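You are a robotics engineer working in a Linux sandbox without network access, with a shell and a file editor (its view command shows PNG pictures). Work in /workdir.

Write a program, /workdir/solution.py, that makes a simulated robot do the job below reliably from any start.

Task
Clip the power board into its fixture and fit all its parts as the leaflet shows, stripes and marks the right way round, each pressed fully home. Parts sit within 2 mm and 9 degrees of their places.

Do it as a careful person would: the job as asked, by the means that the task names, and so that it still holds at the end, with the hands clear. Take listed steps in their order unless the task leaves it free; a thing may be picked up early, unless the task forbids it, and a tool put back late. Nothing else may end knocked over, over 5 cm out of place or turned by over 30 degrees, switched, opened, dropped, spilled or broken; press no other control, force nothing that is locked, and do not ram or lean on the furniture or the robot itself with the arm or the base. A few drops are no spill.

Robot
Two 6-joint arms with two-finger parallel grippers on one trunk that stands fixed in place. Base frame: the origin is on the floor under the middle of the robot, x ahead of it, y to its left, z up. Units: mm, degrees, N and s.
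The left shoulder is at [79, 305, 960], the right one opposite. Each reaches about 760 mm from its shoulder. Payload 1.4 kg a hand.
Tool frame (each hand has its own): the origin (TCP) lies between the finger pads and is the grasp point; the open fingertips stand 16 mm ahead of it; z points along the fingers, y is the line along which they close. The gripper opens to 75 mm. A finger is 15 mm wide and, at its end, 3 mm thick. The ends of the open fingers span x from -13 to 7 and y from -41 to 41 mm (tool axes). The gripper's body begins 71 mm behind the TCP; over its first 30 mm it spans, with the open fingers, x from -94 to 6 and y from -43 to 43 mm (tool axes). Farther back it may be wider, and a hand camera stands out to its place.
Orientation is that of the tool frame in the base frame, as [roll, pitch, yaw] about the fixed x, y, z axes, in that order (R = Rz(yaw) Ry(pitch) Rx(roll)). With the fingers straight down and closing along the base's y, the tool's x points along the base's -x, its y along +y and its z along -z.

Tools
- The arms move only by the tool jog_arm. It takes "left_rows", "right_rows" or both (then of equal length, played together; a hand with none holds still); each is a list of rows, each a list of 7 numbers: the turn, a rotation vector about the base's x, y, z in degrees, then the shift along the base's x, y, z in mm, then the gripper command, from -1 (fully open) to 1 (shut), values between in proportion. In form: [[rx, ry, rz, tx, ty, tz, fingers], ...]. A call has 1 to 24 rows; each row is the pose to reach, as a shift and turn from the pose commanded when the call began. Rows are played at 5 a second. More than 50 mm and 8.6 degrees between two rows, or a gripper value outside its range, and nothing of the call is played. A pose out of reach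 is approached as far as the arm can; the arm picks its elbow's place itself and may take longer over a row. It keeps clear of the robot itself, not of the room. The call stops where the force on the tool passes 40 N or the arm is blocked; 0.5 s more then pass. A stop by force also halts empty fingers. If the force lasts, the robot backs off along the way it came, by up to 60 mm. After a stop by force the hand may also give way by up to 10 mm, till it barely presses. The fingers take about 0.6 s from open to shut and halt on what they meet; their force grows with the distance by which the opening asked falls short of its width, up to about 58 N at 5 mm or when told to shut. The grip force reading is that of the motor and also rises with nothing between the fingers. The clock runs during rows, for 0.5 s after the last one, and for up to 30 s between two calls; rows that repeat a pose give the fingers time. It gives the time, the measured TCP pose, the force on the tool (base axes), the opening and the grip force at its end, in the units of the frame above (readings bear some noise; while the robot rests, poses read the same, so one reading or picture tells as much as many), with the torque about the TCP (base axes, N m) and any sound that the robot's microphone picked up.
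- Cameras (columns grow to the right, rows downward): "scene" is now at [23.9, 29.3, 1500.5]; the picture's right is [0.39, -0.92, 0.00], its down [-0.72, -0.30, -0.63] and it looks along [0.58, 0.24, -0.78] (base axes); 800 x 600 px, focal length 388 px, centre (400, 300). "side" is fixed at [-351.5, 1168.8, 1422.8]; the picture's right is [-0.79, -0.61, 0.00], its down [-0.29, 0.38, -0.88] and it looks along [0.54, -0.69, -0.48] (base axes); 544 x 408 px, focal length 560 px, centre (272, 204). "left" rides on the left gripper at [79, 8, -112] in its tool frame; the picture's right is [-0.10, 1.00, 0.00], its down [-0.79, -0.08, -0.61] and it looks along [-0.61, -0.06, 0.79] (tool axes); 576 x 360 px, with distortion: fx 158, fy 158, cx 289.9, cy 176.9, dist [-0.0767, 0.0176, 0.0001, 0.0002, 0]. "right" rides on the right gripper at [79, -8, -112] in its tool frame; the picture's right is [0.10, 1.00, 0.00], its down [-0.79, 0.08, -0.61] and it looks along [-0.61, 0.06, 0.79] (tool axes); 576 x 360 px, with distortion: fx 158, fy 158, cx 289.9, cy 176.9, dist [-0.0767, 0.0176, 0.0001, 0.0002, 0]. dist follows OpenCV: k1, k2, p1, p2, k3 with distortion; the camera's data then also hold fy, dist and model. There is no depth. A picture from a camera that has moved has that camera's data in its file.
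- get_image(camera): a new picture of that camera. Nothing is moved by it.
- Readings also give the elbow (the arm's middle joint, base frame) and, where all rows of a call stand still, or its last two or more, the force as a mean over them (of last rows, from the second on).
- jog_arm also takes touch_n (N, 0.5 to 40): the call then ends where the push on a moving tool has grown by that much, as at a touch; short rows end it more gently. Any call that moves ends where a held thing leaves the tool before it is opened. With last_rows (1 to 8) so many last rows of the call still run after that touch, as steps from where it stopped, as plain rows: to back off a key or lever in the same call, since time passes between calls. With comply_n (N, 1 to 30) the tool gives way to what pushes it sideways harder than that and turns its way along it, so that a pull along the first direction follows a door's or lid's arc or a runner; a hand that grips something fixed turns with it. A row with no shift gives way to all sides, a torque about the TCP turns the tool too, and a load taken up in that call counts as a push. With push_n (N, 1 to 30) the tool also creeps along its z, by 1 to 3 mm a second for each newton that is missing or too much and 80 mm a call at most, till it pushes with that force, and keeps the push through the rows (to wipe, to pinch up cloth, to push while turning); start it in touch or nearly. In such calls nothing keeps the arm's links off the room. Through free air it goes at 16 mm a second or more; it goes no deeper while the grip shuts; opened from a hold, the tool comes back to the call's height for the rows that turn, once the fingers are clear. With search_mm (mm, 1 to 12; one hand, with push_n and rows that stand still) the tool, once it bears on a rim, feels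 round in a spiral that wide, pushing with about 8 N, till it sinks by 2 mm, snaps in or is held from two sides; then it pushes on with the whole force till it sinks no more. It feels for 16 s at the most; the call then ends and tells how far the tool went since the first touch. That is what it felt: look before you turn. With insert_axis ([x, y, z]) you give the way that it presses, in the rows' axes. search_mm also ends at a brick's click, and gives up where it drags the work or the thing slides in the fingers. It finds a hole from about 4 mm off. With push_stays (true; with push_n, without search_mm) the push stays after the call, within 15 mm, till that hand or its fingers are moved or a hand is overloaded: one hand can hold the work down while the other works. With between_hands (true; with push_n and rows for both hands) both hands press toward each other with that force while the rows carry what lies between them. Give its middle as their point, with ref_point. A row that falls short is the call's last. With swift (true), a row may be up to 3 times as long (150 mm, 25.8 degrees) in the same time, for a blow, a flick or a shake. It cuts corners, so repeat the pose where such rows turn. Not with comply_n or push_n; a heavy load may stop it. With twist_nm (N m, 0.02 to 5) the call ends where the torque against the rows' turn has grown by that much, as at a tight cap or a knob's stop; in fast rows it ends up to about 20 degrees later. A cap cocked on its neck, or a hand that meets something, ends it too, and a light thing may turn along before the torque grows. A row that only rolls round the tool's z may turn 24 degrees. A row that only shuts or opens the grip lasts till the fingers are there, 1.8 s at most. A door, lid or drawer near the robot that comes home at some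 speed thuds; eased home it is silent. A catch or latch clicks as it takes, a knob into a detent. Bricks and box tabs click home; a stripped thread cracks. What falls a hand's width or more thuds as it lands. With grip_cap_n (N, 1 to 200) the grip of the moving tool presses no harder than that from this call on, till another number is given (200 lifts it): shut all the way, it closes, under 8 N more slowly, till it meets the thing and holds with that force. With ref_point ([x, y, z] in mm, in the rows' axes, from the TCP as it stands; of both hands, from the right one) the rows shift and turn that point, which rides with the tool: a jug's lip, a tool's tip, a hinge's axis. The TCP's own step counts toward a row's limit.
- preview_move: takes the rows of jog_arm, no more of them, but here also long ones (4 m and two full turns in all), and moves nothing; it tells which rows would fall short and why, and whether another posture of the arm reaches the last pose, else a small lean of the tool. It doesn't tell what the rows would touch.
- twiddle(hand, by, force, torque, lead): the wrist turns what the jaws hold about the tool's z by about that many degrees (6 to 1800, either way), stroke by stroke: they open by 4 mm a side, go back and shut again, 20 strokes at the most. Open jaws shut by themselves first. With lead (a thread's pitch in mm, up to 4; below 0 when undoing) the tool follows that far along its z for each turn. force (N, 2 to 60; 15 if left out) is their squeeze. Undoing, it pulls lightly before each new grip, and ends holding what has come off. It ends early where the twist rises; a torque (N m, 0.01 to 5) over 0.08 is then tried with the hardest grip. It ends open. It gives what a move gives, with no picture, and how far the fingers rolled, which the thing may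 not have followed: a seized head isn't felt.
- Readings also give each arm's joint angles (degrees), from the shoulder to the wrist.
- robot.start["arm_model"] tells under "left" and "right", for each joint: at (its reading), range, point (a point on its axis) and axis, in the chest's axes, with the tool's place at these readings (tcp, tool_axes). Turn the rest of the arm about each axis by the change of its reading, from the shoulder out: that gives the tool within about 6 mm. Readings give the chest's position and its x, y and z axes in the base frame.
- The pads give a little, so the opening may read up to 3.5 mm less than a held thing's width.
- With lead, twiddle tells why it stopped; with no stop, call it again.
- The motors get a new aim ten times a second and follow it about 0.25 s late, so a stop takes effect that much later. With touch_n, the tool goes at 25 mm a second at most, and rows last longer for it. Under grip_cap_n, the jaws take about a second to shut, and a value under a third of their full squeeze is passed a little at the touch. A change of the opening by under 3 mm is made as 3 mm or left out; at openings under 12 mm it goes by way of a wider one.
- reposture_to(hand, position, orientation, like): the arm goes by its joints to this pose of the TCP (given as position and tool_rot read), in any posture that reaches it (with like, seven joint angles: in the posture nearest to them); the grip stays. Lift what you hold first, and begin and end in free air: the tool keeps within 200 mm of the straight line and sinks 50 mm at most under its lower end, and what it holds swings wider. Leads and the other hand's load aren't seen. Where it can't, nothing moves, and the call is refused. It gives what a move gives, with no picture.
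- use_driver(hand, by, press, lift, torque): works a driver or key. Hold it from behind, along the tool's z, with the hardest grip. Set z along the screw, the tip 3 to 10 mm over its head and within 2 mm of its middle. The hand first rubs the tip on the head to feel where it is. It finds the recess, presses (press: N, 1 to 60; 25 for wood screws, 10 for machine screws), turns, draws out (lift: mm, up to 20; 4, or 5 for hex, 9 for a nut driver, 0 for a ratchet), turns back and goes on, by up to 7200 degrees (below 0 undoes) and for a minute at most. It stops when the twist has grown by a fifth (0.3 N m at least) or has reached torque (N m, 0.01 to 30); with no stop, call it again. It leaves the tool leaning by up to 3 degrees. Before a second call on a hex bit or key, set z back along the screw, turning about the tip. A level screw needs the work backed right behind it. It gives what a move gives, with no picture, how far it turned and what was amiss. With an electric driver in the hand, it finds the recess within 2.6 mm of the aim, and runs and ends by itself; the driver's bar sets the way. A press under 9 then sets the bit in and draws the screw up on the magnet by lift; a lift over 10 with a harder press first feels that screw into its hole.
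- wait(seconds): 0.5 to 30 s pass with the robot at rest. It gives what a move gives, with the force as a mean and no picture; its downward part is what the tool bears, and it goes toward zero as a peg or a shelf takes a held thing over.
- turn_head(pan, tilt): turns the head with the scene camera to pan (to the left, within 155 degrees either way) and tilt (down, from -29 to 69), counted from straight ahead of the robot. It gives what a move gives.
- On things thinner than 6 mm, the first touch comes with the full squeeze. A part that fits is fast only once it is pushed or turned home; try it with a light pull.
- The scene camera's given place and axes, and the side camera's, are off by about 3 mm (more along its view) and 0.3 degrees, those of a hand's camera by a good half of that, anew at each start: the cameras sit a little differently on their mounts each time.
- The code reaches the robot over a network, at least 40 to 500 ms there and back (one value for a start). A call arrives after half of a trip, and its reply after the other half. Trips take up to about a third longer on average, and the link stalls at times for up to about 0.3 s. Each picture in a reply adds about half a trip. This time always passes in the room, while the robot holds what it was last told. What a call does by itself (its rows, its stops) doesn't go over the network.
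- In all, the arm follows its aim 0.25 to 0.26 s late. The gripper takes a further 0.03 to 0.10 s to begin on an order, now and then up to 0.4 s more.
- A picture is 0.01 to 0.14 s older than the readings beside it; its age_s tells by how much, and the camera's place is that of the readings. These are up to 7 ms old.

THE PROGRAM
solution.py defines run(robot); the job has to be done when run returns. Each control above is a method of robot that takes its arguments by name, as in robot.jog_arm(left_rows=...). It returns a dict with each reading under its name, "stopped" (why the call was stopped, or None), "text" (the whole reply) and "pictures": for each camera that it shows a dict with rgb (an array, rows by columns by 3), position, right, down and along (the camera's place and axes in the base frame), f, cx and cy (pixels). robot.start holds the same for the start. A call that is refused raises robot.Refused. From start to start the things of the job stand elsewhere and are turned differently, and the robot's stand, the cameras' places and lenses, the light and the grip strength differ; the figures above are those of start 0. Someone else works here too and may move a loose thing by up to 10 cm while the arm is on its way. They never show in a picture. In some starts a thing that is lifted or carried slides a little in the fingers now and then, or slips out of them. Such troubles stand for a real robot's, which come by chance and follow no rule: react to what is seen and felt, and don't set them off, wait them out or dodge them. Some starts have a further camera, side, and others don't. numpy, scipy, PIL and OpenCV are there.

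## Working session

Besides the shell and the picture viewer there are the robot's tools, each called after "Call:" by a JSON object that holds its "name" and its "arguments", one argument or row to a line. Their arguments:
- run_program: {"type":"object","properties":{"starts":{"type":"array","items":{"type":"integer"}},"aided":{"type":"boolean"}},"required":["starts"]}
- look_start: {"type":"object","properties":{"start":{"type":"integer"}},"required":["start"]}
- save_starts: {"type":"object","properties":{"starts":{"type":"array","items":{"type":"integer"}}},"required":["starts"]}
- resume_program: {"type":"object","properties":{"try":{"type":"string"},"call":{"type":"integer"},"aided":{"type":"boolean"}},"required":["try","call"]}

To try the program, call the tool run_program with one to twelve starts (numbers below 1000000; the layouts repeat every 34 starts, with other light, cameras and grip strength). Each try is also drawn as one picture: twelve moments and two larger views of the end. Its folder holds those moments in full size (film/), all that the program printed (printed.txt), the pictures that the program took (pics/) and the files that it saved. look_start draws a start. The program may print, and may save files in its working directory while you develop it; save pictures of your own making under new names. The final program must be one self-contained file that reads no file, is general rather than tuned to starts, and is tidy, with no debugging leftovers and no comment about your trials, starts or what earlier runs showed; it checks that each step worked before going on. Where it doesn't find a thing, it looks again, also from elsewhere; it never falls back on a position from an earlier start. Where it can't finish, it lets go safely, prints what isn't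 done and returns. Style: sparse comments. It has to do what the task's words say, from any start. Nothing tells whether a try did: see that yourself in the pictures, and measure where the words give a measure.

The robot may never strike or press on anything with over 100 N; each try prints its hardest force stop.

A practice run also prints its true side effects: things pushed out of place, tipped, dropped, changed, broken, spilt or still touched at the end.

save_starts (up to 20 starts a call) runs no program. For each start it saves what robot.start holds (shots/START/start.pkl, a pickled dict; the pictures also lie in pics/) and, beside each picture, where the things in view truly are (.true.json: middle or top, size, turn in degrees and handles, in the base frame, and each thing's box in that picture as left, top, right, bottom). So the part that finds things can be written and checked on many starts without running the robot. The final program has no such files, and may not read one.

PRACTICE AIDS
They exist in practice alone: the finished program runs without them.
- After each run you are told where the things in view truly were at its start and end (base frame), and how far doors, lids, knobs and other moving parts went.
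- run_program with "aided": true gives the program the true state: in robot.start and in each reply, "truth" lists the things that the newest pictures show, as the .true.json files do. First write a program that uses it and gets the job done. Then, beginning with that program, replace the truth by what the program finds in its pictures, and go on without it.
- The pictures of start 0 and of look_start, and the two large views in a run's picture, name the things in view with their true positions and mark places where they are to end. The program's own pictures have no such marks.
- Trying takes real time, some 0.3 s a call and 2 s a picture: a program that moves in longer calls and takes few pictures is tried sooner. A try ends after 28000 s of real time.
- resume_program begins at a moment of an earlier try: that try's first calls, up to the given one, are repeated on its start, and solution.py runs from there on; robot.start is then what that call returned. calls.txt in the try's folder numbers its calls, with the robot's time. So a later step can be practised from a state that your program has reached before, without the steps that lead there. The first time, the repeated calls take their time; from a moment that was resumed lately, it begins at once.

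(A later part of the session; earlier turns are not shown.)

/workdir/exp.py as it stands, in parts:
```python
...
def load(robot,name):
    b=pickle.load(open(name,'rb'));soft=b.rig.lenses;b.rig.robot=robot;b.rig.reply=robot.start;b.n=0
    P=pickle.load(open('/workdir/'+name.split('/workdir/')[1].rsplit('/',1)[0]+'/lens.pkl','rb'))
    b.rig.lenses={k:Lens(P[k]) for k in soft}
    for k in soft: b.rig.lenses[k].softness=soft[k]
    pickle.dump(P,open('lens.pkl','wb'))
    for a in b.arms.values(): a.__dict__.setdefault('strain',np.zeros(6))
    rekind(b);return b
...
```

```bash
cd /workdir && cat exp.py; cat solution.py; cat off.py; cat last.sh; cat build.py
```

```text
import sys; sys.path.insert(0,'/workdir')
from lib import *
import pickle,time
from dev import fixture_from,things
np.set_printoptions(precision=2,suppress=True,linewidth=200)
NAME={'signal header':'header','cartridge fuse':'fuse','ring choke':'choke','board relay':'relay','finned regulator':'regulator'}
def tw(T): return untwist(T)*[1,1,1,57.3,57.3,57.3]
def show(c,size=260,gam=.7):
    ims=[c.seen,np.where(c.free[...,None],c.drawn,0)]
    k=size/max(c.seen.shape[:2]); ims=[(255*(i.clip(0,255)/255)**gam).astype(np.uint8) for i in ims]
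    return np.hstack([cv2.resize(i[::-1,::-1,::-1],None,fx=k,fy=k,interpolation=cv2.INTER_CUBIC) for i in ims])
class Dev(Bench):
    n=0
    def log(s,*a):
        with open('log.txt','a') as f: print(f"{s.rig.reply['t']:.0f}",*a,file=f)
    def note(s,view,thing,found):
        s.n+=1
        s.log('see',s.n,view.arm.hand,thing.name,round(found.match,2))
        if found.last: cv2.imwrite(f'fit{s.n:03d}.jpg',show(found.last))
        p=view.picture(thing)
        pickle.dump(dict(name=thing.name,hand=view.arm.hand,rgb=p.rgb,f=p.lens.f,centre=p.lens.centre,dist=p.lens.dist,soft=p.lens.softness,camera=p.camera,T=thing.world,match=found.match,
            tools=[(a.hand,a.gap,a.tool) for a in s.arms.values()],held=thing.holder and thing.holder.hand),open(f'fit{s.n:03d}.pkl','wb'))
    def truth(s,cam='scene'):
        return things(s.rig.robot.get_image(camera=cam)['truth'])
    def state(s):
        return dict(err={h:(a.errors,a.droop,a.lag,a.order,a.opening) for h,a in s.arms.items()},cov=s.belief.cov,soft={k:l.softness for k,l in s.rig.lenses.items()})
def setup(robot):
    b=Dev(robot)
    for a in b.arms.values(): b.park(a)
    b.rig.take(robot.turn_head(pan=0,tilt=58))
    r=robot.get_image(camera='scene');tr=things(r['truth']);F,n=fixture_from(things(robot.start['truth'])+tr)
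    b.fixture=Thing(b.belief,'fixture',Kind(OPEN_FIXTURE,(0,0),()),F,spread(.01,.001))
    b.clips={p:np.sign(p[1])*math.pi/2 for p in PIVOTS}
    return b,tr
def dump(b,name='state.pkl'):
    r=b.rig.robot;b.rig.robot=None
    for t in [b.fixture,b.board]+b.parts:
        if t: t.kind=t.model=None
    for l in b.rig.lenses.values(): l.slopes_=None
    lenses=b.rig.lenses;b.rig.lenses={k:l.softness for k,l in lenses.items()};rep=b.rig.reply;b.rig.reply=None
    pickle.dump(b,open(name,'wb'))
    b.rig.robot=r;b.rig.lenses=lenses;b.rig.reply=rep;rekind(b)
def rekind(b):
    for t in [b.fixture,b.board]+b.parts:
        if t: t.kind=Kind(OPEN_FIXTURE,(0,0),()) if t.name=='fixture' else BOARD if t.name=='board' else KINDS[t.name];t.model=t.kind.model
def load(robot,name):
    b=pickle.load(open(name,'rb'));soft=b.rig.lenses;b.rig.robot=robot;b.rig.reply=robot.start;b.n=0
    P=pickle.load(open('/workdir/'+name.split('/workdir/')[1].rsplit('/',1)[0]+'/lens.pkl','rb'))
    b.rig.lenses={k:Lens(P[k]) for k in soft}
    for k in soft: b.rig.lenses[k].softness=soft[k]
    pickle.dump(P,open('lens.pkl','wb'))
    for a in b.arms.values(): a.__dict__.setdefault('strain',np.zeros(6))
    rekind(b);return b
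def txt(b): return [l for l in b.rig.reply['text'].split('\n') if (l.split(':')[0] not in b.rig.reply or l.startswith('stopped')) and 'joints allow' not in l and 'stops so far' not in l]+[b.rig.reply['stopped']]
def feasible(b,arm,G,T,skip,spare=14,up=30,tip=.8):
    W=T@G.T
    ok=(np.abs(W[:,2,1])<.4)&(W[:,2,2]<-.45);G=G[ok];W=W[ok]
    sl=np.minimum(slack(arm.joints(W)),slack(arm.joints(shifted(W,up*UP))));G=G[sl>3];sl=sl[sl>3]
    if not len(G): return G,sl
    gaps,tips=G.room(arm.hand,T,b.obstacles(*skip),spare)
    ok=(gaps>1.5)&(tips>tip);cost=G.weakness+2/np.maximum(gaps,1)**2+3/sl
    return G[ok],cost[ok]
def slot_pose(b,s): return b.board.T@pose(rz(rad(s.turn)),(*s.place,0))
def spot(b,a,name,c):
    M=KINDS[name].model;c=np.array(c,float)
    V=b.viewpoints(a,c,125,(0,-25,25),(30,40,50),off=3);b.travel(a,V[np.argmin(np.abs(V[:,2,2]+.85)+np.abs(a.joints(V)[:,5]))],75)
    v=View(b,a);P=v.picture();S=Search(P,c,norm(M.box.half),12);out=[]
    for g,T in S.best(M,lying(M,c,740),4):
        e=fit(P,M,T,spread((4,4,2),(4,4,12),pose(T[:3,:3].T,M.middle)),(1.2,.7,0,0))
        if e.last: out.append((e.last.gain,e))
    out.sort(key=lambda o:-o[0]);b.log(name,[(int(g),round(e.match,2)) for g,e in out]);T=out[0][1].T
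    t=Thing(b.belief,name,KINDS[name],T,spread((5,5,.7),(3,3,10),pose(T[:3,:3].T,M.middle)));b.parts.append(t);v.observe(t,.3);b.log(t.middle,tw(t.T))
    return t
def take(b,a,t,g,w):
    b.travel(a,shifted(t.T@g,28*UP),w+16);View(b,a).observe(t,.3)
    a.glide(t.T@g,t.T@g,step=8);b.log('miss',tw(inv(t.T@g)@a.tool))
    a.grip(0);b.log('gap',a.gap)
    T=inv(a.tool)@t.T;y=apply(inv(g),t.model.middle);m=apply(T,t.model.middle)
    T=inv(g).copy();T[[0,2],3]+=(m-y)[[0,2]]
    t.put(T,spread((1.5,.3,1.5),(1,4,1),pose(T[:3,:3].T,t.model.middle)),a)
    a.glide(shifted(a.tool,40*UP),step=12);View(b,a).observe(t,.3);b.log('held',tw(t.T@g))
def second(b,o,t,place,dist=170):
    V=np.concatenate([b.viewpoints(o,place,d,range(-75,76,15),(-10,0,10,20,30,40,50),off=f,aside=e) for d in (dist,dist+40,dist+80) for f in (12,35,55) for e in (-40,-20,0,20,40)])
    cams=(V@o.seat)[:,:3,3];d=place-cams;d/=norm(d,axis=1)[:,None]
    a=t.holder;c=unit(place-(a.tool@a.seat)[:3,3]) if a else UP
    line=cams[:,None]+(place-cams)[:,None]*np.linspace(0,.93,30)[:,None]
    G=gripper(a.hand,round(a.gap)) if a else None
    vis=G.distance(apply(inv(a.tool),line.reshape(-1,3))).reshape(len(V),-1).min(1) if a else 0
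    o.opening=75;cost=np.maximum(0,(place[1]-V[:,1,3])*SIDE[o.hand]+60)/30+np.abs(d@c)*1+norm(place-cams,axis=1)/100-np.minimum(vis,6)/3
    k=next(k for k in np.argsort(cost) if b.route(o,o.joints(V[k])) is not None);b.log('second',len(V),d[k],c,vis[k] if a else 0);b.travel(o,V[k],75)
def rel(b,t,s): return tw(inv(slot_pose(b,s))@t.world)
def tru(b,cam,*names): return [(x['name'][-6:],x['centre'],x['yaw'],x['tilt'],x['foot_top_z']) for x in b.truth(cam) if x['name'] in names and abs(x['centre'][1]-b.board.T[1,3])<120]
import sys; sys.path.insert(0,'/workdir')
from exp import *
def run(robot):
    b=load(robot,'/workdir/runs/021_start17/state.pkl');a=b.arms['right'];o=b.arms['left'];B=b.board;t=b.parts[0];s=SLOTS[6]
    def at(x,y,z,w=0): return slot_pose(b,s)@pose(rz(rad(w)),(x,y,z))@inv(t.T)
    def look():
        for w in (o,a):
            v=View(b,w);v.observe(B);v.observe(t,.3)
    rng=np.random.default_rng(1)
    for n,r in enumerate((0,0,0,1,1,1,2,2,2)):
        th=rng.uniform(0,6.28);e=r*np.array([math.cos(th),math.sin(th)])
        a.glide(at(0,0,12),step=5)
        if n%3==0: look()
        bias=np.zeros(2);tr=[]
        for k in range(16):
            aim=e+0.5*max(k-1,0)**.5*np.array([math.cos(2.4*k),math.sin(2.4*k)]);p=rel(b,t,s);c=aim-bias
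            a.glide(at(p[0],p[1],8.5),*[at(*c,z) for z in (9,7.5,6,4.5,3,2)]);p=rel(b,t,s)[:3];tr.append((*(p[:2]-c),*p))
            bias+=(p[:2]-c-bias)/(k+1.5)
            if p[2]<3.5: break
        b.log('r',r,'n',len(tr),e,' '.join('(%.1f,%.1f)%.1f,%.1f,%.1f'%p for p in tr[:7]+tr[7:][-1:]),a.force)
    for n,r in enumerate((1.5,1.5,2.5,2.5,3.5)):
        th=rng.uniform(0,6.28);e=r*np.array([math.cos(th),math.sin(th)])
        a.glide(at(0,0,12),step=5);look();a.settle(at(*e,6.5));p=rel(b,t,s)[:3];t0=b.rig.reply['t']
        a.play([a.order]*2,push_n=9,search_mm=4,insert_axis=[0,0,-1]);b.log('search',p,rel(b,t,s)[:3],a.force,round(b.rig.reply['t']-t0),txt(b))
        a.reset();b.log('  reset',rel(b,t,s)[:3],a.force)
        a.glide(at(0,0,14),step=4)
        for z in (25,40):
            if rel(b,t,s)[2]<7: a.glide(at(0,0,z),step=4);b.log('pull',z)
from exp import *
import os
class Dummy:
    start={'t':0}
def offline(run):
    os.makedirs('/tmp/off',exist_ok=True);os.chdir('/tmp/off')
    b=load(Dummy(),f'/workdir/runs/{run}/state.pkl');b.log=print;return b
R=$(ls -d runs/* | tail -1); echo $R; cat $R/log.txt; tail -1 $R/calls.txt; rm -f v/*.png; python mont.py v/a.png 3 1 $(ls $R/fit*.jpg | tail -${1:-6})
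import glob,sys
s=''.join(open(f).read() for f in sorted(glob.glob('/workdir/src/*.py')))
open('/workdir/lib.py','w').write(s)
if len(sys.argv)>1: open('/workdir/solution.py','w').write(s)
```

View /workdir/start0/pics/000_scene.png

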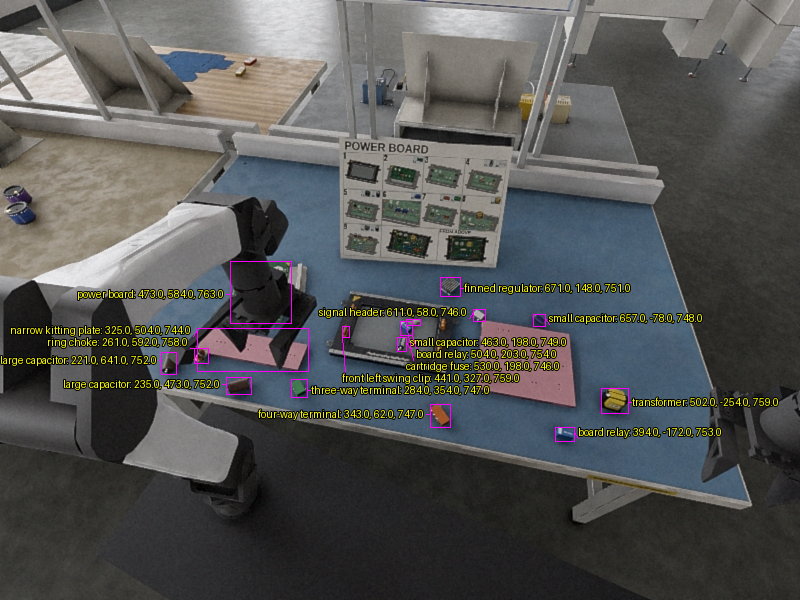

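```bash
cd /workdir && cat dev.py tab.py; cat t21.py; ls runs; cat runs/016_start17/log.txt; python - <<'E'
import json,glob
for f in sorted(glob.glob('shots/17/pics/*scene.true.json')):
    d=json.load(open(f))
    for x in (d if isinstance(d,list) else d.get('things',d)): print(x)
E
```

```text
import numpy as np,time,json,pickle,math
from kin import *
np.set_printoptions(precision=2,suppress=True,linewidth=200)
def pose(r,h): return T_(RR(r[h+'_tool_rot']),r[h+'_position'])
class Bot:
    def __init__(s,robot):
        s.r=robot; s.last=robot.start; s.cmd={h:pose(s.last,h) for h in SIDE}; s.g={h:-1 for h in SIDE}; s.shots=[]
    def T(s,h): return pose(s.last,h)
    def q(s,h): return ik(h,s.T(h))
    def rows(s,h,Ts,**kw):
        T0=s.cmd[h]
        rows=[[*map(float,Rot.from_matrix(T[:3,:3]@T0[:3,:3].T).as_rotvec(degrees=True)),*map(float,T[:3,3]-T0[:3,3]),s.g[h]] for T in Ts]
        s.last=s.r.jog_arm(**{h+'_rows':rows},**kw); s.cmd[h]=Ts[-1]
        s.ok=True
        if 'now the measured one' in s.last['text'] or 'out of reach' in s.last['text']: s.cmd[h]=s.T(h); s.ok=False
        extra=[l for l in s.last['text'].split('\n') if l.split(':')[0] not in s.r.start and 'joints allow' not in l and 'stops so far' not in l and 'mean force' not in l]
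        if extra: print('  TXT',extra)
        return s.last
    def line(s,h,T,step=35,hold=0,**kw):
        T0=s.cmd[h]; rv=Rot.from_matrix(T[:3,:3]@T0[:3,:3].T).as_rotvec(); d=T[:3,3]-T0[:3,3]
        n=int(max(1,np.ceil(np.linalg.norm(d)/step),np.ceil(np.degrees(np.linalg.norm(rv))/8)))
        Ts=[T_(Rot.from_rotvec(rv*k/n).as_matrix()@T0[:3,:3],T0[:3,3]+d*k/n) for k in range(1,n+1)]+[T]*hold
        for k in range(0,len(Ts),24): r=s.rows(h,Ts[k:k+24],**kw)
        return r
    def joint(s,h,T,hold=0):
        q0=ik(h,s.cmd[h]); q1=ik(h,T); assert margin(q1)>0,('unreachable',T[:3,3],margin(q1))
        for n in range(1,100):
            Ts=[fkq(h,q0+(q1-q0)*k/n) for k in range(n+1)]
            if all(np.linalg.norm(a[:3,3]-b[:3,3])<45 and Rot.from_matrix(a[:3,:3].T@b[:3,:3]).magnitude()<.14 for a,b in zip(Ts,Ts[1:])): break
        Ts=Ts[1:]+[T]*hold
        for k in range(0,len(Ts),24):
            r=s.rows(h,Ts[k:k+24])
            if not s.ok: break
        return r
    def err(s,h): return np.degrees(ik(h,s.cmd[h])-s.q(h))
    def shot(s,cam,tag=''):
        r=s.r.get_image(camera=cam); p=dict(r['pictures'][cam]); p.update(cam=cam,tag=tag,truth=r.get('truth'),read={k:v for k,v in s.last.items() if k not in('pictures','text','truth')}); s.shots.append(p); return p
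    def save(s): pickle.dump(s.shots,open('shots.pkl','wb'))

def camtool(h,cam,yaw,lean,roll=0):
    R=tool(yaw,lean,roll); return T_(R,np.array(cam)-R@[79,8*SIDE[h],-112])
def rowsfor(T0,Ts,g): return [[*map(float,Rot.from_matrix(T[:3,:3]@T0[:3,:3].T).as_rotvec(degrees=True)),*map(float,T[:3,3]-T0[:3,3]),g] for T in Ts]

CL={'front left swing clip':(-109,-28),'front right swing clip':(109,-28),'back left swing clip':(-109,28),'back right swing clip':(109,28)}
def things(t):
    if isinstance(t,dict): return t['things'] if 'things' in t else [x for v in t.values() for x in things(v)]
    return t
def fixture_from(tr):
    c={t['name']:np.array(t['pivot']) for t in tr if 'pivot' in t}
    A=np.array([CL[k] for k in c],float);B=np.array([c[k][:2] for k in c]);a,bb=A-A.mean(0),B-B.mean(0)
    th=math.atan2((a[:,0]*bb[:,1]-a[:,1]*bb[:,0]).sum(),(a*bb).sum());f=B.mean(0)-rz(th)[:2,:2]@A.mean(0)
    return T_(rz(th),[*f,752]),len(c)
import json,glob,sys,pickle
def truth(s):
    T={}
    for c in ['scene','left','right','side']:
        try: d=json.load(open(f'shots/{s}/pics/000_{c}.true.json'))
        except: continue
        for t in d['things']:
            T.setdefault((t['name'],tuple(t.get('centre',t.get('top',[])))),t)
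    return list(T.values())
if __name__=='__main__':
  for s in map(int,sys.argv[1:]):
    d=pickle.load(open(f'shots/{s}/start.pkl','rb'))
    print('==',s,list(d['pictures']),d['chest position'],d['head pan, tilt'],d['pictures']['scene']['f'],d['pictures']['scene']['rgb'].shape,d['pictures']['scene']['position'], d['pictures']['left']['f'],d['pictures']['left']['rgb'].shape)
    for t in sorted(truth(s),key=lambda t:t['name']):
        print('  ',t['name'],{k:v for k,v in t.items() if k not in('name','box')})
from off import *
from tab import truth
import sys
def world(s):
    b=offline('021_start17');b.__class__=type('P',(Dev,Planner),{})
    b.belief=Belief()
    for a in b.arms.values(): a.errors[:]=0;a.q=parking(a.hand);a.strain=np.zeros(6)
    os.chdir('/workdir');tr=truth(s);F,n=fixture_from(tr);b.fixture.T=F;b.board.T=F.copy();b.parts=[]
    rng=np.random.default_rng(s)
    for t in tr:
        n=NAME.get(t['name'],t['name'])
        if n in KINDS:
            k=KINDS[n];c=t['centre']
            if (np.abs(apply(inv(F),c))[:2]<(130,90)).all(): continue
            T=pose(rz(rng.uniform(0,6.28)),(c[0],c[1],740))@k.rests[0]
            b.parts.append(Thing(b.belief,n,k,T,np.eye(6)))
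    return b
if __name__=='__main__':
  for s in map(int,sys.argv[1:]):
    b=world(s);print('start',s,b.fixture.T[:2,3]);done=[]
    for sl in SLOTS:
        goal=slot_pose(b,sl)@pose(None,(0,0,19*(sl.kind=='fuse')))
        p=next((p for p in b.parts if p.name==sl.kind and p not in done),None)
        if p is None: b.parts.append(Thing(b.belief,sl.kind,KINDS[sl.kind],goal,np.eye(6)));done.append(b.parts[-1]);continue
        t0=time.time();c,a,G=b.first_grasp(p,goal);r=[int(norm(p.T[:2,3]-(60,y))) for y in (300,-300)];out=f'{sl.kind[:10]:10s} {r} {c:.1f}'
        for k in range(3):
            if a is None: break
            p.put(inv(G.T[0]),np.eye(6),a);p.width=G.width[0];out+=f' {a.hand[0]}{p.width}'
            d=b.fitting(a,p,goal,p.grasp)[0][0]
            if d<1.8: out+=f' fit {d:.1f}';break
            c,G,A=b.next_grasp(p,goal)
            if d<c: out+=f' fit {d:.1f}';break
            if G is None: out+=' STUCK';break
            out+=f' >({c:.1f},{deg(math.acos((p.T@G.T[0])[2,2])):.0f},{A[2,3]:.0f})';a=b.arms[OTHER[a.hand]]
        print(' ',out,f'{time.time()-t0:.1f}s');p.put(goal,np.eye(6));done.append(p)
002_start1
004_start0
005_start7
005_start9
006_start14
006_start22
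006_start25
007_start22
008_start12
008_start22
008_start7
009_start12
009_start22
009_start7
010_start22
010_start7
011_start17
012_start17
013_start17
014_start17
015_start17
016_start17
017_start17
018_start17
019_start17
020_start17
021_start17
022_start17
023_start17
024_start17
025_start17
172 lead [ 19.01 -11.98  31.76]
173 [None] [ 0.  -0.9  0.9]
173 see 1 left board 0.87
173 see 2 left fixture 0.71
173 board [-0.9  -0.51  1.06  0.17 -0.06 -0.04]
173 clip (-109, -28) 8.652260127700403 35
178 see 3 left board 0.87
178 see 4 left board 0.85
178 angle -86.95819573184372
180 miss [ 1.49 -0.78  0.17]
181 gap 10.4
185 miss [-0.34 -2.94 -2.66 -0.12 -0.21  0.83] [-6.   7.7 13.2] [0.42, 0.46, -0.1] 8.7 [None]
188 see 5 left board 0.87
188 see 6 left board 0.54
188 angle -9.460525808745334
188 clip (-109, 28) 10 5
193 see 7 left board 0.89
193 see 8 left board 0.74
193 angle 92.96098880422458
195 miss [-0.22 -0.58  0.12]
196 gap 5.1
201 miss [ 1.89  1.19  0.06 -0.17 -1.33 -4.69] [ 3.5 -2.7  0.2] [-0.09, 0.48, 0.74] 5.7 [None]
203 see 9 left board 0.84
203 see 10 left board 0.76
203 angle 1.6404151634835316
210 clip (109, -28) 2.298534196167798 35
215 see 11 right board 0.52
215 see 12 right board 0.4
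215 angle -95.48857726510053
216 miss [-3.86 -0.49 -0.22]
218 gap 11.0
221 miss [  5.94   1.45  -1.79  -0.37   2.78 -14.  ] [-1.3 -2.1  4.4] [-0.03, 0.49, -0.06] 8.9 ['stopped in row 13 (right hand): the force on the tool passed its limit at 40 N (the readings are from after the stop); the commanded pose is now the measured one', 'stopped in row 13 (right hand): the force on the tool passed its limit at 40 N (the readings are from after the stop); the commanded pose is now the measured one']
223 see 13 right board 0.84
223 see 14 right board 0.62
223 angle -166.69972790840148
223 clip (109, 28) 10 0
227 see 15 right board 0.8
227 see 16 right board 0.49
227 angle 92.30052525123011
229 miss [-2.21 -0.34 -3.64]
230 gap 9.9
234 miss [ 2.62 -0.49  3.54  0.23 -0.24  4.57] [2.2 0.5 0.9] [-0.21, 0.18, -0.88] 10.1 [None]
237 see 17 right board 0.79
237 see 18 right board 0.76
237 angle 179.96150557022435
{'name': 'power board', 'centre': [608.0, 369.0, 764.0], 'size': [200.0, 130.0, 21.0], 'yaw': -36.0, 'tilt': 7, 'foot_top_z': [740.0, 788.0], 'box': [143, 225, 241, 304]}
{'name': 'signal header', 'centre': [605.0, -150.0, 746.0], 'size': [14.0, 24.0, 20.0], 'yaw': 17.0, 'tilt': 70, 'foot_top_z': [736.0, 756.0], 'box': [410, 224, 422, 235]}
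{'name': 'small capacitor', 'centre': [217.0, -422.0, 748.0], 'size': [16.0, 16.0, 30.0], 'yaw': 177.0, 'tilt': 90, 'foot_top_z': [738.0, 757.0], 'box': [583, 358, 599, 368]}
{'name': 'small capacitor', 'centre': [251.0, -343.0, 748.0], 'size': [16.0, 16.0, 30.0], 'yaw': -71.0, 'tilt': 90, 'foot_top_z': [740.0, 756.0], 'box': [538, 345, 552, 360]}
{'name': 'board relay', 'centre': [574.0, -304.0, 753.0], 'size': [29.0, 13.0, 26.0], 'yaw': 47.0, 'tilt': 0, 'foot_top_z': [740.0, 765.0]}
{'name': 'board relay', 'centre': [525.0, -223.0, 753.0], 'size': [29.0, 13.0, 26.0], 'yaw': -139.0, 'tilt': 0, 'foot_top_z': [740.0, 765.0], 'box': [455, 245, 462, 257]}
{'name': 'ring choke', 'centre': [318.0, 232.0, 756.0], 'size': [26.0, 18.0, 33.0], 'yaw': -114.0, 'tilt': 0, 'foot_top_z': [740.0, 773.0], 'box': [244, 362, 262, 376]}
{'name': 'transformer', 'centre': [280.0, -301.0, 760.0], 'size': [42.0, 35.0, 38.0], 'yaw': -69.0, 'tilt': 6, 'foot_top_z': [739.0, 782.0], 'box': [509, 329, 536, 355]}
{'name': 'three-way terminal', 'centre': [331.0, 23.0, 747.0], 'size': [30.0, 14.0, 24.0], 'yaw': 63.0, 'tilt': 90, 'foot_top_z': [740.0, 754.0], 'box': [351, 338, 368, 353]}
{'name': 'four-way terminal', 'centre': [442.0, -216.0, 747.0], 'size': [40.0, 14.0, 24.0], 'yaw': 20.0, 'tilt': 90, 'foot_top_z': [740.0, 754.0], 'box': [453, 272, 471, 292]}
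{'name': 'large capacitor', 'centre': [274.0, -38.0, 752.0], 'size': [25.0, 25.0, 46.0], 'yaw': -55.0, 'tilt': 90, 'foot_top_z': [740.0, 765.0], 'box': [385, 357, 402, 381]}
{'name': 'large capacitor', 'centre': [296.0, 126.0, 752.0], 'size': [25.0, 25.0, 46.0], 'yaw': -107.0, 'tilt': 90, 'foot_top_z': [740.0, 765.0], 'box': [296, 360, 319, 384]}
{'name': 'finned regulator', 'centre': [599.0, -404.0, 751.0], 'size': [34.0, 23.0, 44.0], 'yaw': -30.0, 'tilt': 90, 'foot_top_z': [740.0, 763.0], 'box': [513, 206, 532, 225]}
{'name': 'cartridge fuse', 'centre': [270.0, -229.0, 745.0], 'size': [38.0, 10.0, 10.0], 'yaw': 95.0, 'tilt': 0, 'foot_top_z': [740.0, 750.0], 'box': [478, 350, 498, 359]}
{'name': 'front right swing clip', 'centre': [402.0, -147.0, 759.0], 'handles': [[402.0, -147.0, 762.0]], 'moves': 'turns', 'axis': [0.0, 0.0, -1.0], 'pivot': [406.0, -148.0, 752.0], 'now': 0.0, 'shut_open': [0.0, 90.0], 'box': [431, 294, 437, 307]}
{'name': 'front left swing clip', 'centre': [435.0, 68.0, 759.0], 'handles': [[435.0, 69.0, 762.0]], 'moves': 'turns', 'axis': [0.0, 0.0, 1.0], 'pivot': [439.0, 68.0, 752.0], 'now': 0.0, 'shut_open': [0.0, 90.0], 'box': [329, 297, 334, 309]}
```

```bash
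cd /workdir && ls runs/016_start17 | head -50; for r in 012 013 014 015 016; do ls runs/${r}_start17/*.py 2>/dev/null; done; cat runs/012_start17/log.txt runs/013_start17/log.txt runs/014_start17/log.txt runs/015_start17/log.txt | cut -c1-200 | head -120; cat mont.py; cat t20.py; cat tune.py
```

```text
calls.txt
film
film.png
fit001.jpg
fit001.pkl
fit002.jpg
fit002.pkl
fit003.jpg
fit003.pkl
fit004.jpg
fit004.pkl
fit005.jpg
fit005.pkl
fit006.jpg
fit006.pkl
fit007.jpg
fit007.pkl
fit008.jpg
fit008.pkl
fit009.jpg
fit009.pkl
fit010.jpg
fit010.pkl
fit011.jpg
fit011.pkl
fit012.jpg
fit012.pkl
fit013.jpg
fit013.pkl
fit014.jpg
fit014.pkl
fit015.jpg
fit015.pkl
fit016.jpg
fit016.pkl
fit017.jpg
fit017.pkl
fit018.jpg
fit018.pkl
lens.pkl
log.txt
pics
printed.txt
solution.py
state.pkl
runs/012_start17/solution.py
runs/013_start17/solution.py
runs/014_start17/solution.py
runs/015_start17/solution.py
runs/016_start17/solution.py
14 see 1 right fixture 0.8
17 see 2 right fixture 0.71
21 see 3 right fixture 0.86
25 see 4 right fixture 0.73
28 see 5 right fixture 0.81
31 see 6 right fixture 0.59
36 see 7 right fixture 0.68
36 right [10.84 -4.28  2.33 -0.35 -0.31  0.3  -0.89 -0.09  0.18  2.27 -2.05  2.68 -0.04 -0.11 -0.11 -0.01 -0.04  0.03 -0.62 -1.69 -0.55  0.08  0.01  0.06] 0.75 [-0.01  0.08 -0.21  0.06  0.02  0.01] 1.
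38 check 0.68 [-0.05 -0.39 -0.54 -0.06 -0.14 -0.09] miss [-1.72 -0.3  -0.84]
43 check 0.66 [-0.41 -1.17 -0.35 -0.01 -0.17 -0.01] miss [ 0.31 -1.93 -2.41]
46 check 0.73 [ 1.43 -0.19  0.36 -0.12 -0.05  0.01] miss [-0.63  1.97 -0.48]
48 check 0.57 [ 0.3   0.62  0.8   0.28 -0.01  0.01] miss [ 0.48 -0.12 -0.11]
59 see 8 left fixture 0.75
62 see 9 left fixture 0.84
65 see 10 left fixture 0.83
68 see 11 left fixture 0.85
70 see 12 left fixture 0.84
76 see 13 left fixture 0.87
78 see 14 left fixture 0.86
78 left [ 5.8   4.77  6.25  0.58 -0.99 -0.07 -0.55 -0.21  0.8  -0.23 -2.07  0.32  0.5  -0.23  0.37  0.06  0.12  0.14 -1.33 -1.27  1.05 -0.07 -0.11 -0.09] 1.1 [ 0.02 -0.15 -0.01  0.12  0.01  0.02] 1.78
84 check 0.81 [-0.26 -0.93 -1.14 -0.13 -0.09 -0.08] miss [-2.98 -2.3   2.34]
87 check 0.67 [-0.77 -0.52  0.13 -0.22  0.11  0.09] miss [-2.92 -1.49 -2.37]
90 check 0.61 [ 0.01 -0.27 -0.37 -0.02 -0.14  0.09] miss [-0.94 -0.21 -1.06]
94 see 15 left board 0.9
94 [607.84 370.83 757.81  -6.75  -1.45 -35.7 ]
95 see 16 left board 0.85
95 [607.42 370.14 757.21  -6.89  -1.5  -35.8 ]
96 35 [1.06 1.08 1.09 1.09 1.09]
96 16 [-35.95  -7.    17.73   0.   150.01   0.  ] [-14.83  57.18  70.02  33.94 -27.19 -44.9 ] [ 34.66  53.11  76.61  35.41 -25.82 -61.13]
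98 see 1 left board 0.89
100 miss [-2.05 -0.59 -0.73 -0.13  0.04  0.12] [-0.8 -0.4  1.1] []
100 see 2 left board 0.88
100 rel [-1.53  0.21 -1.14 -0.19  0.1   0.04]
102 gap 15.0 [ 0.1  0.  -0.2] 50.3
103 gap 15.0 []
103 see 3 left board 0.88
103 held [ 1.34  0.16  1.31  0.18 -0.01  0.13]
107 see 4 left board 0.86
107 see 5 left fixture 0.63
107 held [ 1.47  0.14  1.07  0.06 -0.11  0.14] off [-2.98 -2.89 26.73 -0.73  0.25  0.28]
109 hover [-2.76 -0.77  6.92 -0.29  0.49  0.43] [ 0.4  0.  -0.8] lead [-1.09 -1.63 -5.84] []
109 see 1 left board 0.87
109 see 2 left fixture 0.66
109    seen [-3.05 -0.69  6.84 -0.31  0.4   0.43]
112 touch [-1.62 -1.64  4.38 -0.57  0.    0.3 ] [-1.4 -0.2  3.1] lead [ -1.19  -2.   -14.65] []
112 see 3 left board 0.88
112 see 4 left fixture 0.65
112    seen [-1.77 -1.64  4.58 -0.8   0.14  0.31]
116 touch [-1.47 -1.55  4.66 -0.46 -0.03  0.28] [-1.3  0.9  3. ] lead [ -0.26  -0.83 -15.07] []
116 see 5 left board 0.87
116 see 6 left fixture 0.65
116    seen [-1.57 -1.49  4.64 -0.76  0.21  0.29]
120 touch [-1.42 -0.88  4.04 -0.5   0.11  0.44] [-0.3  0.6  2.6] lead [ -1.14  -1.09 -14.45] []
120 see 7 left board 0.86
120 see 8 left fixture 0.65
120    seen [-1.63 -1.15  3.94 -0.84  0.58  0.44]
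124 touch off [-1.58 -1.44  3.8  -0.85  0.58  0.34] [-2.2  2.2  5.2] lead [  0.04  -4.36 -14.34] []
124 see 9 left board 0.86
124 see 10 left fixture 0.66
124    seen [-1.69 -1.35  3.85 -0.86  0.69  0.36]
142 search [ 1.09 -0.18  1.88  1.11 -0.87  0.4 ] [3.5 1.6 8.7] lead [0. 0. 0.] []
142 see 11 left board 0.88
142 see 12 left fixture 0.69
142    seen [-5.67  1.11  1.64  0.83  0.22  0.21]
147 touch off [-7.18  1.45  0.98  0.1   0.55  0.56] [1.2 0.4 1.1] lead [0. 0. 0.] []
147 see 13 left board 0.86
147 see 14 left fixture 0.63
147    seen [-6.18  0.53  1.22  0.11  0.2   0.37]
167 search [-2.53 -1.78  3.48  2.51 -0.97 -0.02] [ 2.9 -0.4  7.3] lead [0. 0. 0.] []
167 see 15 left board 0.85
167 see 16 left fixture 0.5
167    seen [-1.29 -0.79  3.77  2.64 -0.16  0.09]
170 see 17 left board 0.87
170 see 18 left fixture 0.67
170 [-1.72 -0.84  1.16  0.26 -0.01 -0.14]
170 ['stopped', 'text', 't', 'chest position', 'chest axes', 'head pan, tilt', 'taken', 'truth', 'pictures', 'arm_model']
172 see 1 left board 0.88
import sys,cv2,numpy as np
def mont(files,out,cols=3,scale=1.0):
    ims=[cv2.imread(f) if isinstance(f,str) else f for f in files]
    ims=[cv2.resize(i,None,fx=scale,fy=scale,interpolation=cv2.INTER_AREA if scale<1 else cv2.INTER_CUBIC) for i in ims]
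    h=max(i.shape[0] for i in ims);w=max(i.shape[1] for i in ims)
    rows=(len(ims)+cols-1)//cols
    M=np.zeros((rows*h,cols*w,3),np.uint8)
    for k,i in enumerate(ims):
        M[k//cols*h:k//cols*h+i.shape[0],k%cols*w:k%cols*w+i.shape[1]]=i
    cv2.imwrite(out,M)
if __name__=='__main__':
    mont(sys.argv[4:],sys.argv[1],int(sys.argv[2]),float(sys.argv[3]))
from vz import *
import sys
def crop(P,c,r=45,k=6,gam=.6):
    u,v=P.project(np.array(c,float));u=int(u);v=int(v)
    i=np.pad(P.rgb,((r,r),(r,r),(0,0)))[v:v+2*r,u:u+2*r]
    return cv2.resize((255*(i[::-1,::-1,::-1]/255)**gam).astype(np.uint8),None,fx=k,fy=k,interpolation=cv2.INTER_CUBIC)
if __name__=='__main__':
  ims=[]
  for n in map(int,sys.argv[2:]):
    P,d=fitpic(sys.argv[1],n);ims.append(crop(P,apply(d['T'],(0,0,5))))
  cv2.imwrite('v/a.png',np.hstack(ims))
from vz import *
def tune(build,par,views,rounds=3,prior=1.5,cov=None,step=.4,scale=0,fine=3):
    "views: list of [picture,T,Tprior]; refines T in place and returns params"
    names=list(par);x0=np.array([par[n] for n in names],float);x=x0.copy();cov=spread(4,3) if cov is None else cov
    for it in range(rounds):
        mk=lambda x:build(**dict(zip(names,x)))
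        M=mk(x);var=[]
        for i in range(len(x)):
            pair=[]
            for s in(-1,1):
                m=mk(x+s*step*np.eye(len(x))[i]);m.box=M.box;pair.append(m)
            var.append(pair)
        H=np.eye(len(x))/prior**2;g=H@(x-x0);ms=[]
        for v in views:
            P=v[0];e=fit(P,M,v[2],cov,(scale,scale),start=v[1]);v[1]=e.T;ms.append(e.match)
            c=Comparison(P,M,v[1],scale,fine)
            if c.count<12: continue
            use=c.use;r=(c.whole-c.target)[use]
            cols=[]
            for a,b in var:
                ca,cb=Comparison(P,a,v[1],scale,fine),Comparison(P,b,v[1],scale,fine)
                cols.append(((cb.whole-ca.whole)/(2*step))[use])
            for d,s in zip(np.eye(6),[.3]*3+[.3/M.box.half.max()]*3):
                o=[]
                for sg in(-1,1):
                    cc=Comparison(P,M,v[1]@twist(d*s*sg),scale,fine);W=np.zeros(P.rgb.shape,np.float32);u0,v0,u1,v1=cc.box;W[v0:v1,u0:u1]=cc.whole;u0,v0,u1,v1=c.box;o.append(W[v0:v1,u0:u1])
                cols.append(((o[1]-o[0])/(2*s))[use])
            J=np.stack(cols,-1);miss=(r*r).sum(1);s2=np.mean(miss)+5
            w=1/(1+miss/(3*s2))/s2/4
            Jw=(J*w[:,None,None]).reshape(-1,J.shape[-1]);A=Jw.T@J.reshape(-1,J.shape[-1]);b=Jw.T@r.ravel();n=len(x)
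            I=np.linalg.inv(cov);App=A[n:,n:]+I;bp=b[n:]+I@untwist(inv(v[2])@v[1]);K=A[:n,n:]@np.linalg.inv(App)
            H+=A[:n,:n]-K@A[n:,:n];g+=b[:n]-K@bp
        x=x-np.clip(1.3*np.linalg.solve(H,g),-1.5,1.5)
        print(round(np.mean(ms),3),{n:round(float(a),1) for n,a in zip(names,x)},flush=True)
    print('sd',np.sqrt(np.diag(np.linalg.inv(H))))
    return dict(zip(names,x))
```

```bash
cd /workdir && cat runs/016_start17/solution.py; echo ------; cat runs/013_start17/solution.py | head -40; echo -----; cat vz.py
```

```text
import sys; sys.path.insert(0,'/workdir')
from exp import *
def clip_angle(b,a,p):
    v=View(b,a);v.observe(b.board)
    P=v.picture(None);sg=np.sign(p[1]);best=None
    for t in np.arange(0,91,15):
        T=b.fixture.T@pose(rz(rad(sg*(90+np.sign(p[0])*t))),(*p,0))
        e=fit(P,CLIP,T,spread(1,(.3,.3,6)),(.8,0))
        if e.last and(best is None or e.last.gain>best.last.gain): best=e
    b.note(v,b.board,best)
    return deg(heading(inv(b.fixture.T)@best.T))
def run(robot):
    b=load(robot,'/workdir/runs/014_start17/state.pkl');a=b.arms['left'];B=b.board
    a.glide(shifted(a.tool,45*UP));b.log('lead',a.order[:3,3]-a.reading[:3,3]);a.reset();b.log(txt(b),a.order[:3,3]-a.reading[:3,3])
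    v=View(b,a);b.belief.blur(B,spread(1,.5));v.observe(B);v.observe(b.fixture);b.log('board',tw(inv(b.fixture.T)@B.T))
    for p in PIVOTS:
        h='left' if p[0]<0 else 'right'
        if h!=a.hand: b.park(a);a=b.arms[h]
        sg=np.sign(p[1]);C=b.fixture.T@pose(None,(*p,0));r=C[:3,3]-[60,300*SIDE[h],0];best=None
        for lean in (0,5,10,15,20,25,30,35):
          for flip in (1,-1):
            z=aim(deg(math.atan2(r[1],r[0])),lean)[:,2];Ts=[]
            for t in np.arange(0,97,8):
                d=C[:3,:3]@rz(rad(sg*(90+np.sign(p[0])*t)))[:,0];y=flip*unit(np.cross(z,d));x=np.cross(y,z)
                Ts.append(pose(np.stack([x,y,z],1),C[:3,3]+3*d+7.5*UP-16*z-.75*x))
            sl=slack(a.joints(np.array(Ts))).min()
            if best is None or min(sl,10)>best[0]: best=(min(sl,10),lean,Ts)
        sl,lean,Ts=best;b.log('clip',p,sl,lean)
        b.travel(a,shifted(Ts[0],22*UP),16);b.log('angle',clip_angle(b,a,p))
        a.glide(Ts[0],Ts[0],step=8);b.log('miss',a.tool[:3,3]-Ts[0][:3,3]);a.grip(0);b.log('gap',a.gap)
        a.glide(*Ts[1:],Ts[-1],step=24);b.log('miss',tw(inv(Ts[-1])@a.tool),a.force,b.rig.reply[h+'_torque'],a.gap,txt(b))
        a.grip(16);a.glide(shifted(a.tool,25*UP));b.log('angle',clip_angle(b,a,p));b.clips[p]=math.pi*(p[0]>0)
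    dump(b)
------
import sys; sys.path.insert(0,'/workdir')
from exp import *
def run(robot):
    b=load(robot,'/workdir/runs/012_start17/state.pkl');a=b.arms['left'];B=b.board
    goal=b.fixture.T@pose(None,(0,0,-.2))
    G,c=feasible(b,a,grasps(BOARD),goal,[B])
    G.weakness=c
    gaps,_=G.room('left',B.T,[(B.model,B.T)],10);G=G[gaps>.7]
    G,c=feasible(b,a,G,B.T,[B]);b.log(len(G),np.sort(c)[:5])
    k=np.argmin(c);g=G.T[k];w=G.width[k];b.log(w,tw(g),deg(a.joints(B.T@g)),deg(a.joints(goal@g)))
    b.travel(a,shifted(B.T@g,25*UP),w+20);View(b,a).observe(B)
    a.glide(B.T@g,B.T@g,step=8);b.log('miss',tw(inv(B.T@g)@a.tool),a.force,txt(b))
    View(b,a).observe(B);b.log('rel',tw(inv(B.T@g)@a.tool))
    a.grip(0);b.log('gap',a.gap,a.force,b.rig.reply['left_grasp_force'])
    B.put(inv(a.tool)@B.T,spread(2,3),a)
    a.glide(shifted(a.tool,45*UP),step=10);b.log('gap',a.gap,txt(b))
    View(b,a).observe(B);b.log('held',tw(B.T@g))
    b.travel(a,shifted(goal,30*UP)@inv(B.T))
    v=View(b,a);v.observe(B);v.observe(b.fixture);b.log('held',tw(B.T@g),'off',tw(inv(goal)@B.world))
    dump(b)
-----
from lib import *
import pickle,time
from mont import mont
np.set_printoptions(precision=2,suppress=True,linewidth=200)
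_L={}
def pic(p,soft=None):
    key=(p['f'],p['rgb'].shape)
    if key not in _L: _L[key]=Lens(p)
    R=np.stack([p['right'],p['down'],p['along']],1);u,_,v=np.linalg.svd(R)
    P=Picture(_L[key],p['rgb'],pose(u@v,p['position']))
    if soft: P.lens.softness=soft
    if 'dist' in p:
        P.hidden=np.zeros(p['rgb'].shape[:2],np.uint8); cv2.fillPoly(P.hidden,[np.array([(288,150),(335,215),(385,245),(380,290),(345,360),(230,360),(200,290),(205,245),(240,215)])],1); P.hidden=P.hidden>0
    return P
def show(c,size=220,flip=True,gam=.8):
    ims=[c.seen,np.where(c.free[...,None],c.drawn,0),128+2*(c.seen-c.drawn)*c.free[...,None]]
    k=size/max(c.seen.shape[:2]); ims=[(255*(i.clip(0,255)/255)**(gam if n<2 else 1)).astype(np.uint8) for n,i in enumerate(ims)]
    return [cv2.resize(i[::-1,::-1,::-1] if flip else i[...,::-1],None,fx=k,fy=k,interpolation=cv2.INTER_CUBIC) for i in ims]
def shots(run): return pickle.load(open(f'/workdir/runs/{run}/shots.pkl','rb'))
def big(p,box=None,k=3,gam=.6,grid=20):
    i=(255*(p['rgb'][::-1,::-1,::-1]/255)**gam).astype(np.uint8)
    u0,v0,u1,v1=box or (0,0,i.shape[1],i.shape[0])
    i=cv2.resize(i[v0:v1,u0:u1],None,fx=k,fy=k,interpolation=cv2.INTER_CUBIC)
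    return i
def rpose(r,h): return pose(Rotation.from_euler('xyz',r[h+'_tool_rot'],degrees=True).as_matrix(),r[h+'_position'])
def plane(P,T,ur,vr,k=5,gam=.55,grid=10):
    "picture P on the xy plane of frame T"
    u=np.arange(ur[0],ur[1],1/k);v=np.arange(vr[1],vr[0],-1/k);U,V=np.meshgrid(u,v)
    m=P.project(apply(T,np.stack([U,V,0*U],-1))).astype(np.float32)
    i=cv2.remap(P.rgb[...,::-1],m[...,0],m[...,1],cv2.INTER_CUBIC); i=(255*(i/255)**gam).astype(np.uint8)
    if grid:
        for a in range(-300,300,grid):
            for b in range(-300,300,grid):
                c=(int((a-ur[0])*k),int((vr[1]-b)*k)); cv2.circle(i,c,3 if a%50==0 and b%50==0 else 1,(0,0,255) if a and b else (0,255,255),-1)
    return i
def fitpic(run,n):
    d=pickle.load(open(f'/workdir/runs/{run}/fit{n:03d}.pkl','rb'))
    key=('f',tuple(d['centre']))
    if key not in _L: _L[key]=Lens(dict(f=d['f'],cx=d['centre'][0]+.5,cy=d['centre'][1]+.5,dist=d['dist'],rgb=d['rgb']))
    _L[key].softness=d['soft']
    return Picture(_L[key],d['rgb'],d['camera'],[(gripper(h,round(g),h!=d['hand']),T) for h,g,T in d['tools']]),d
```

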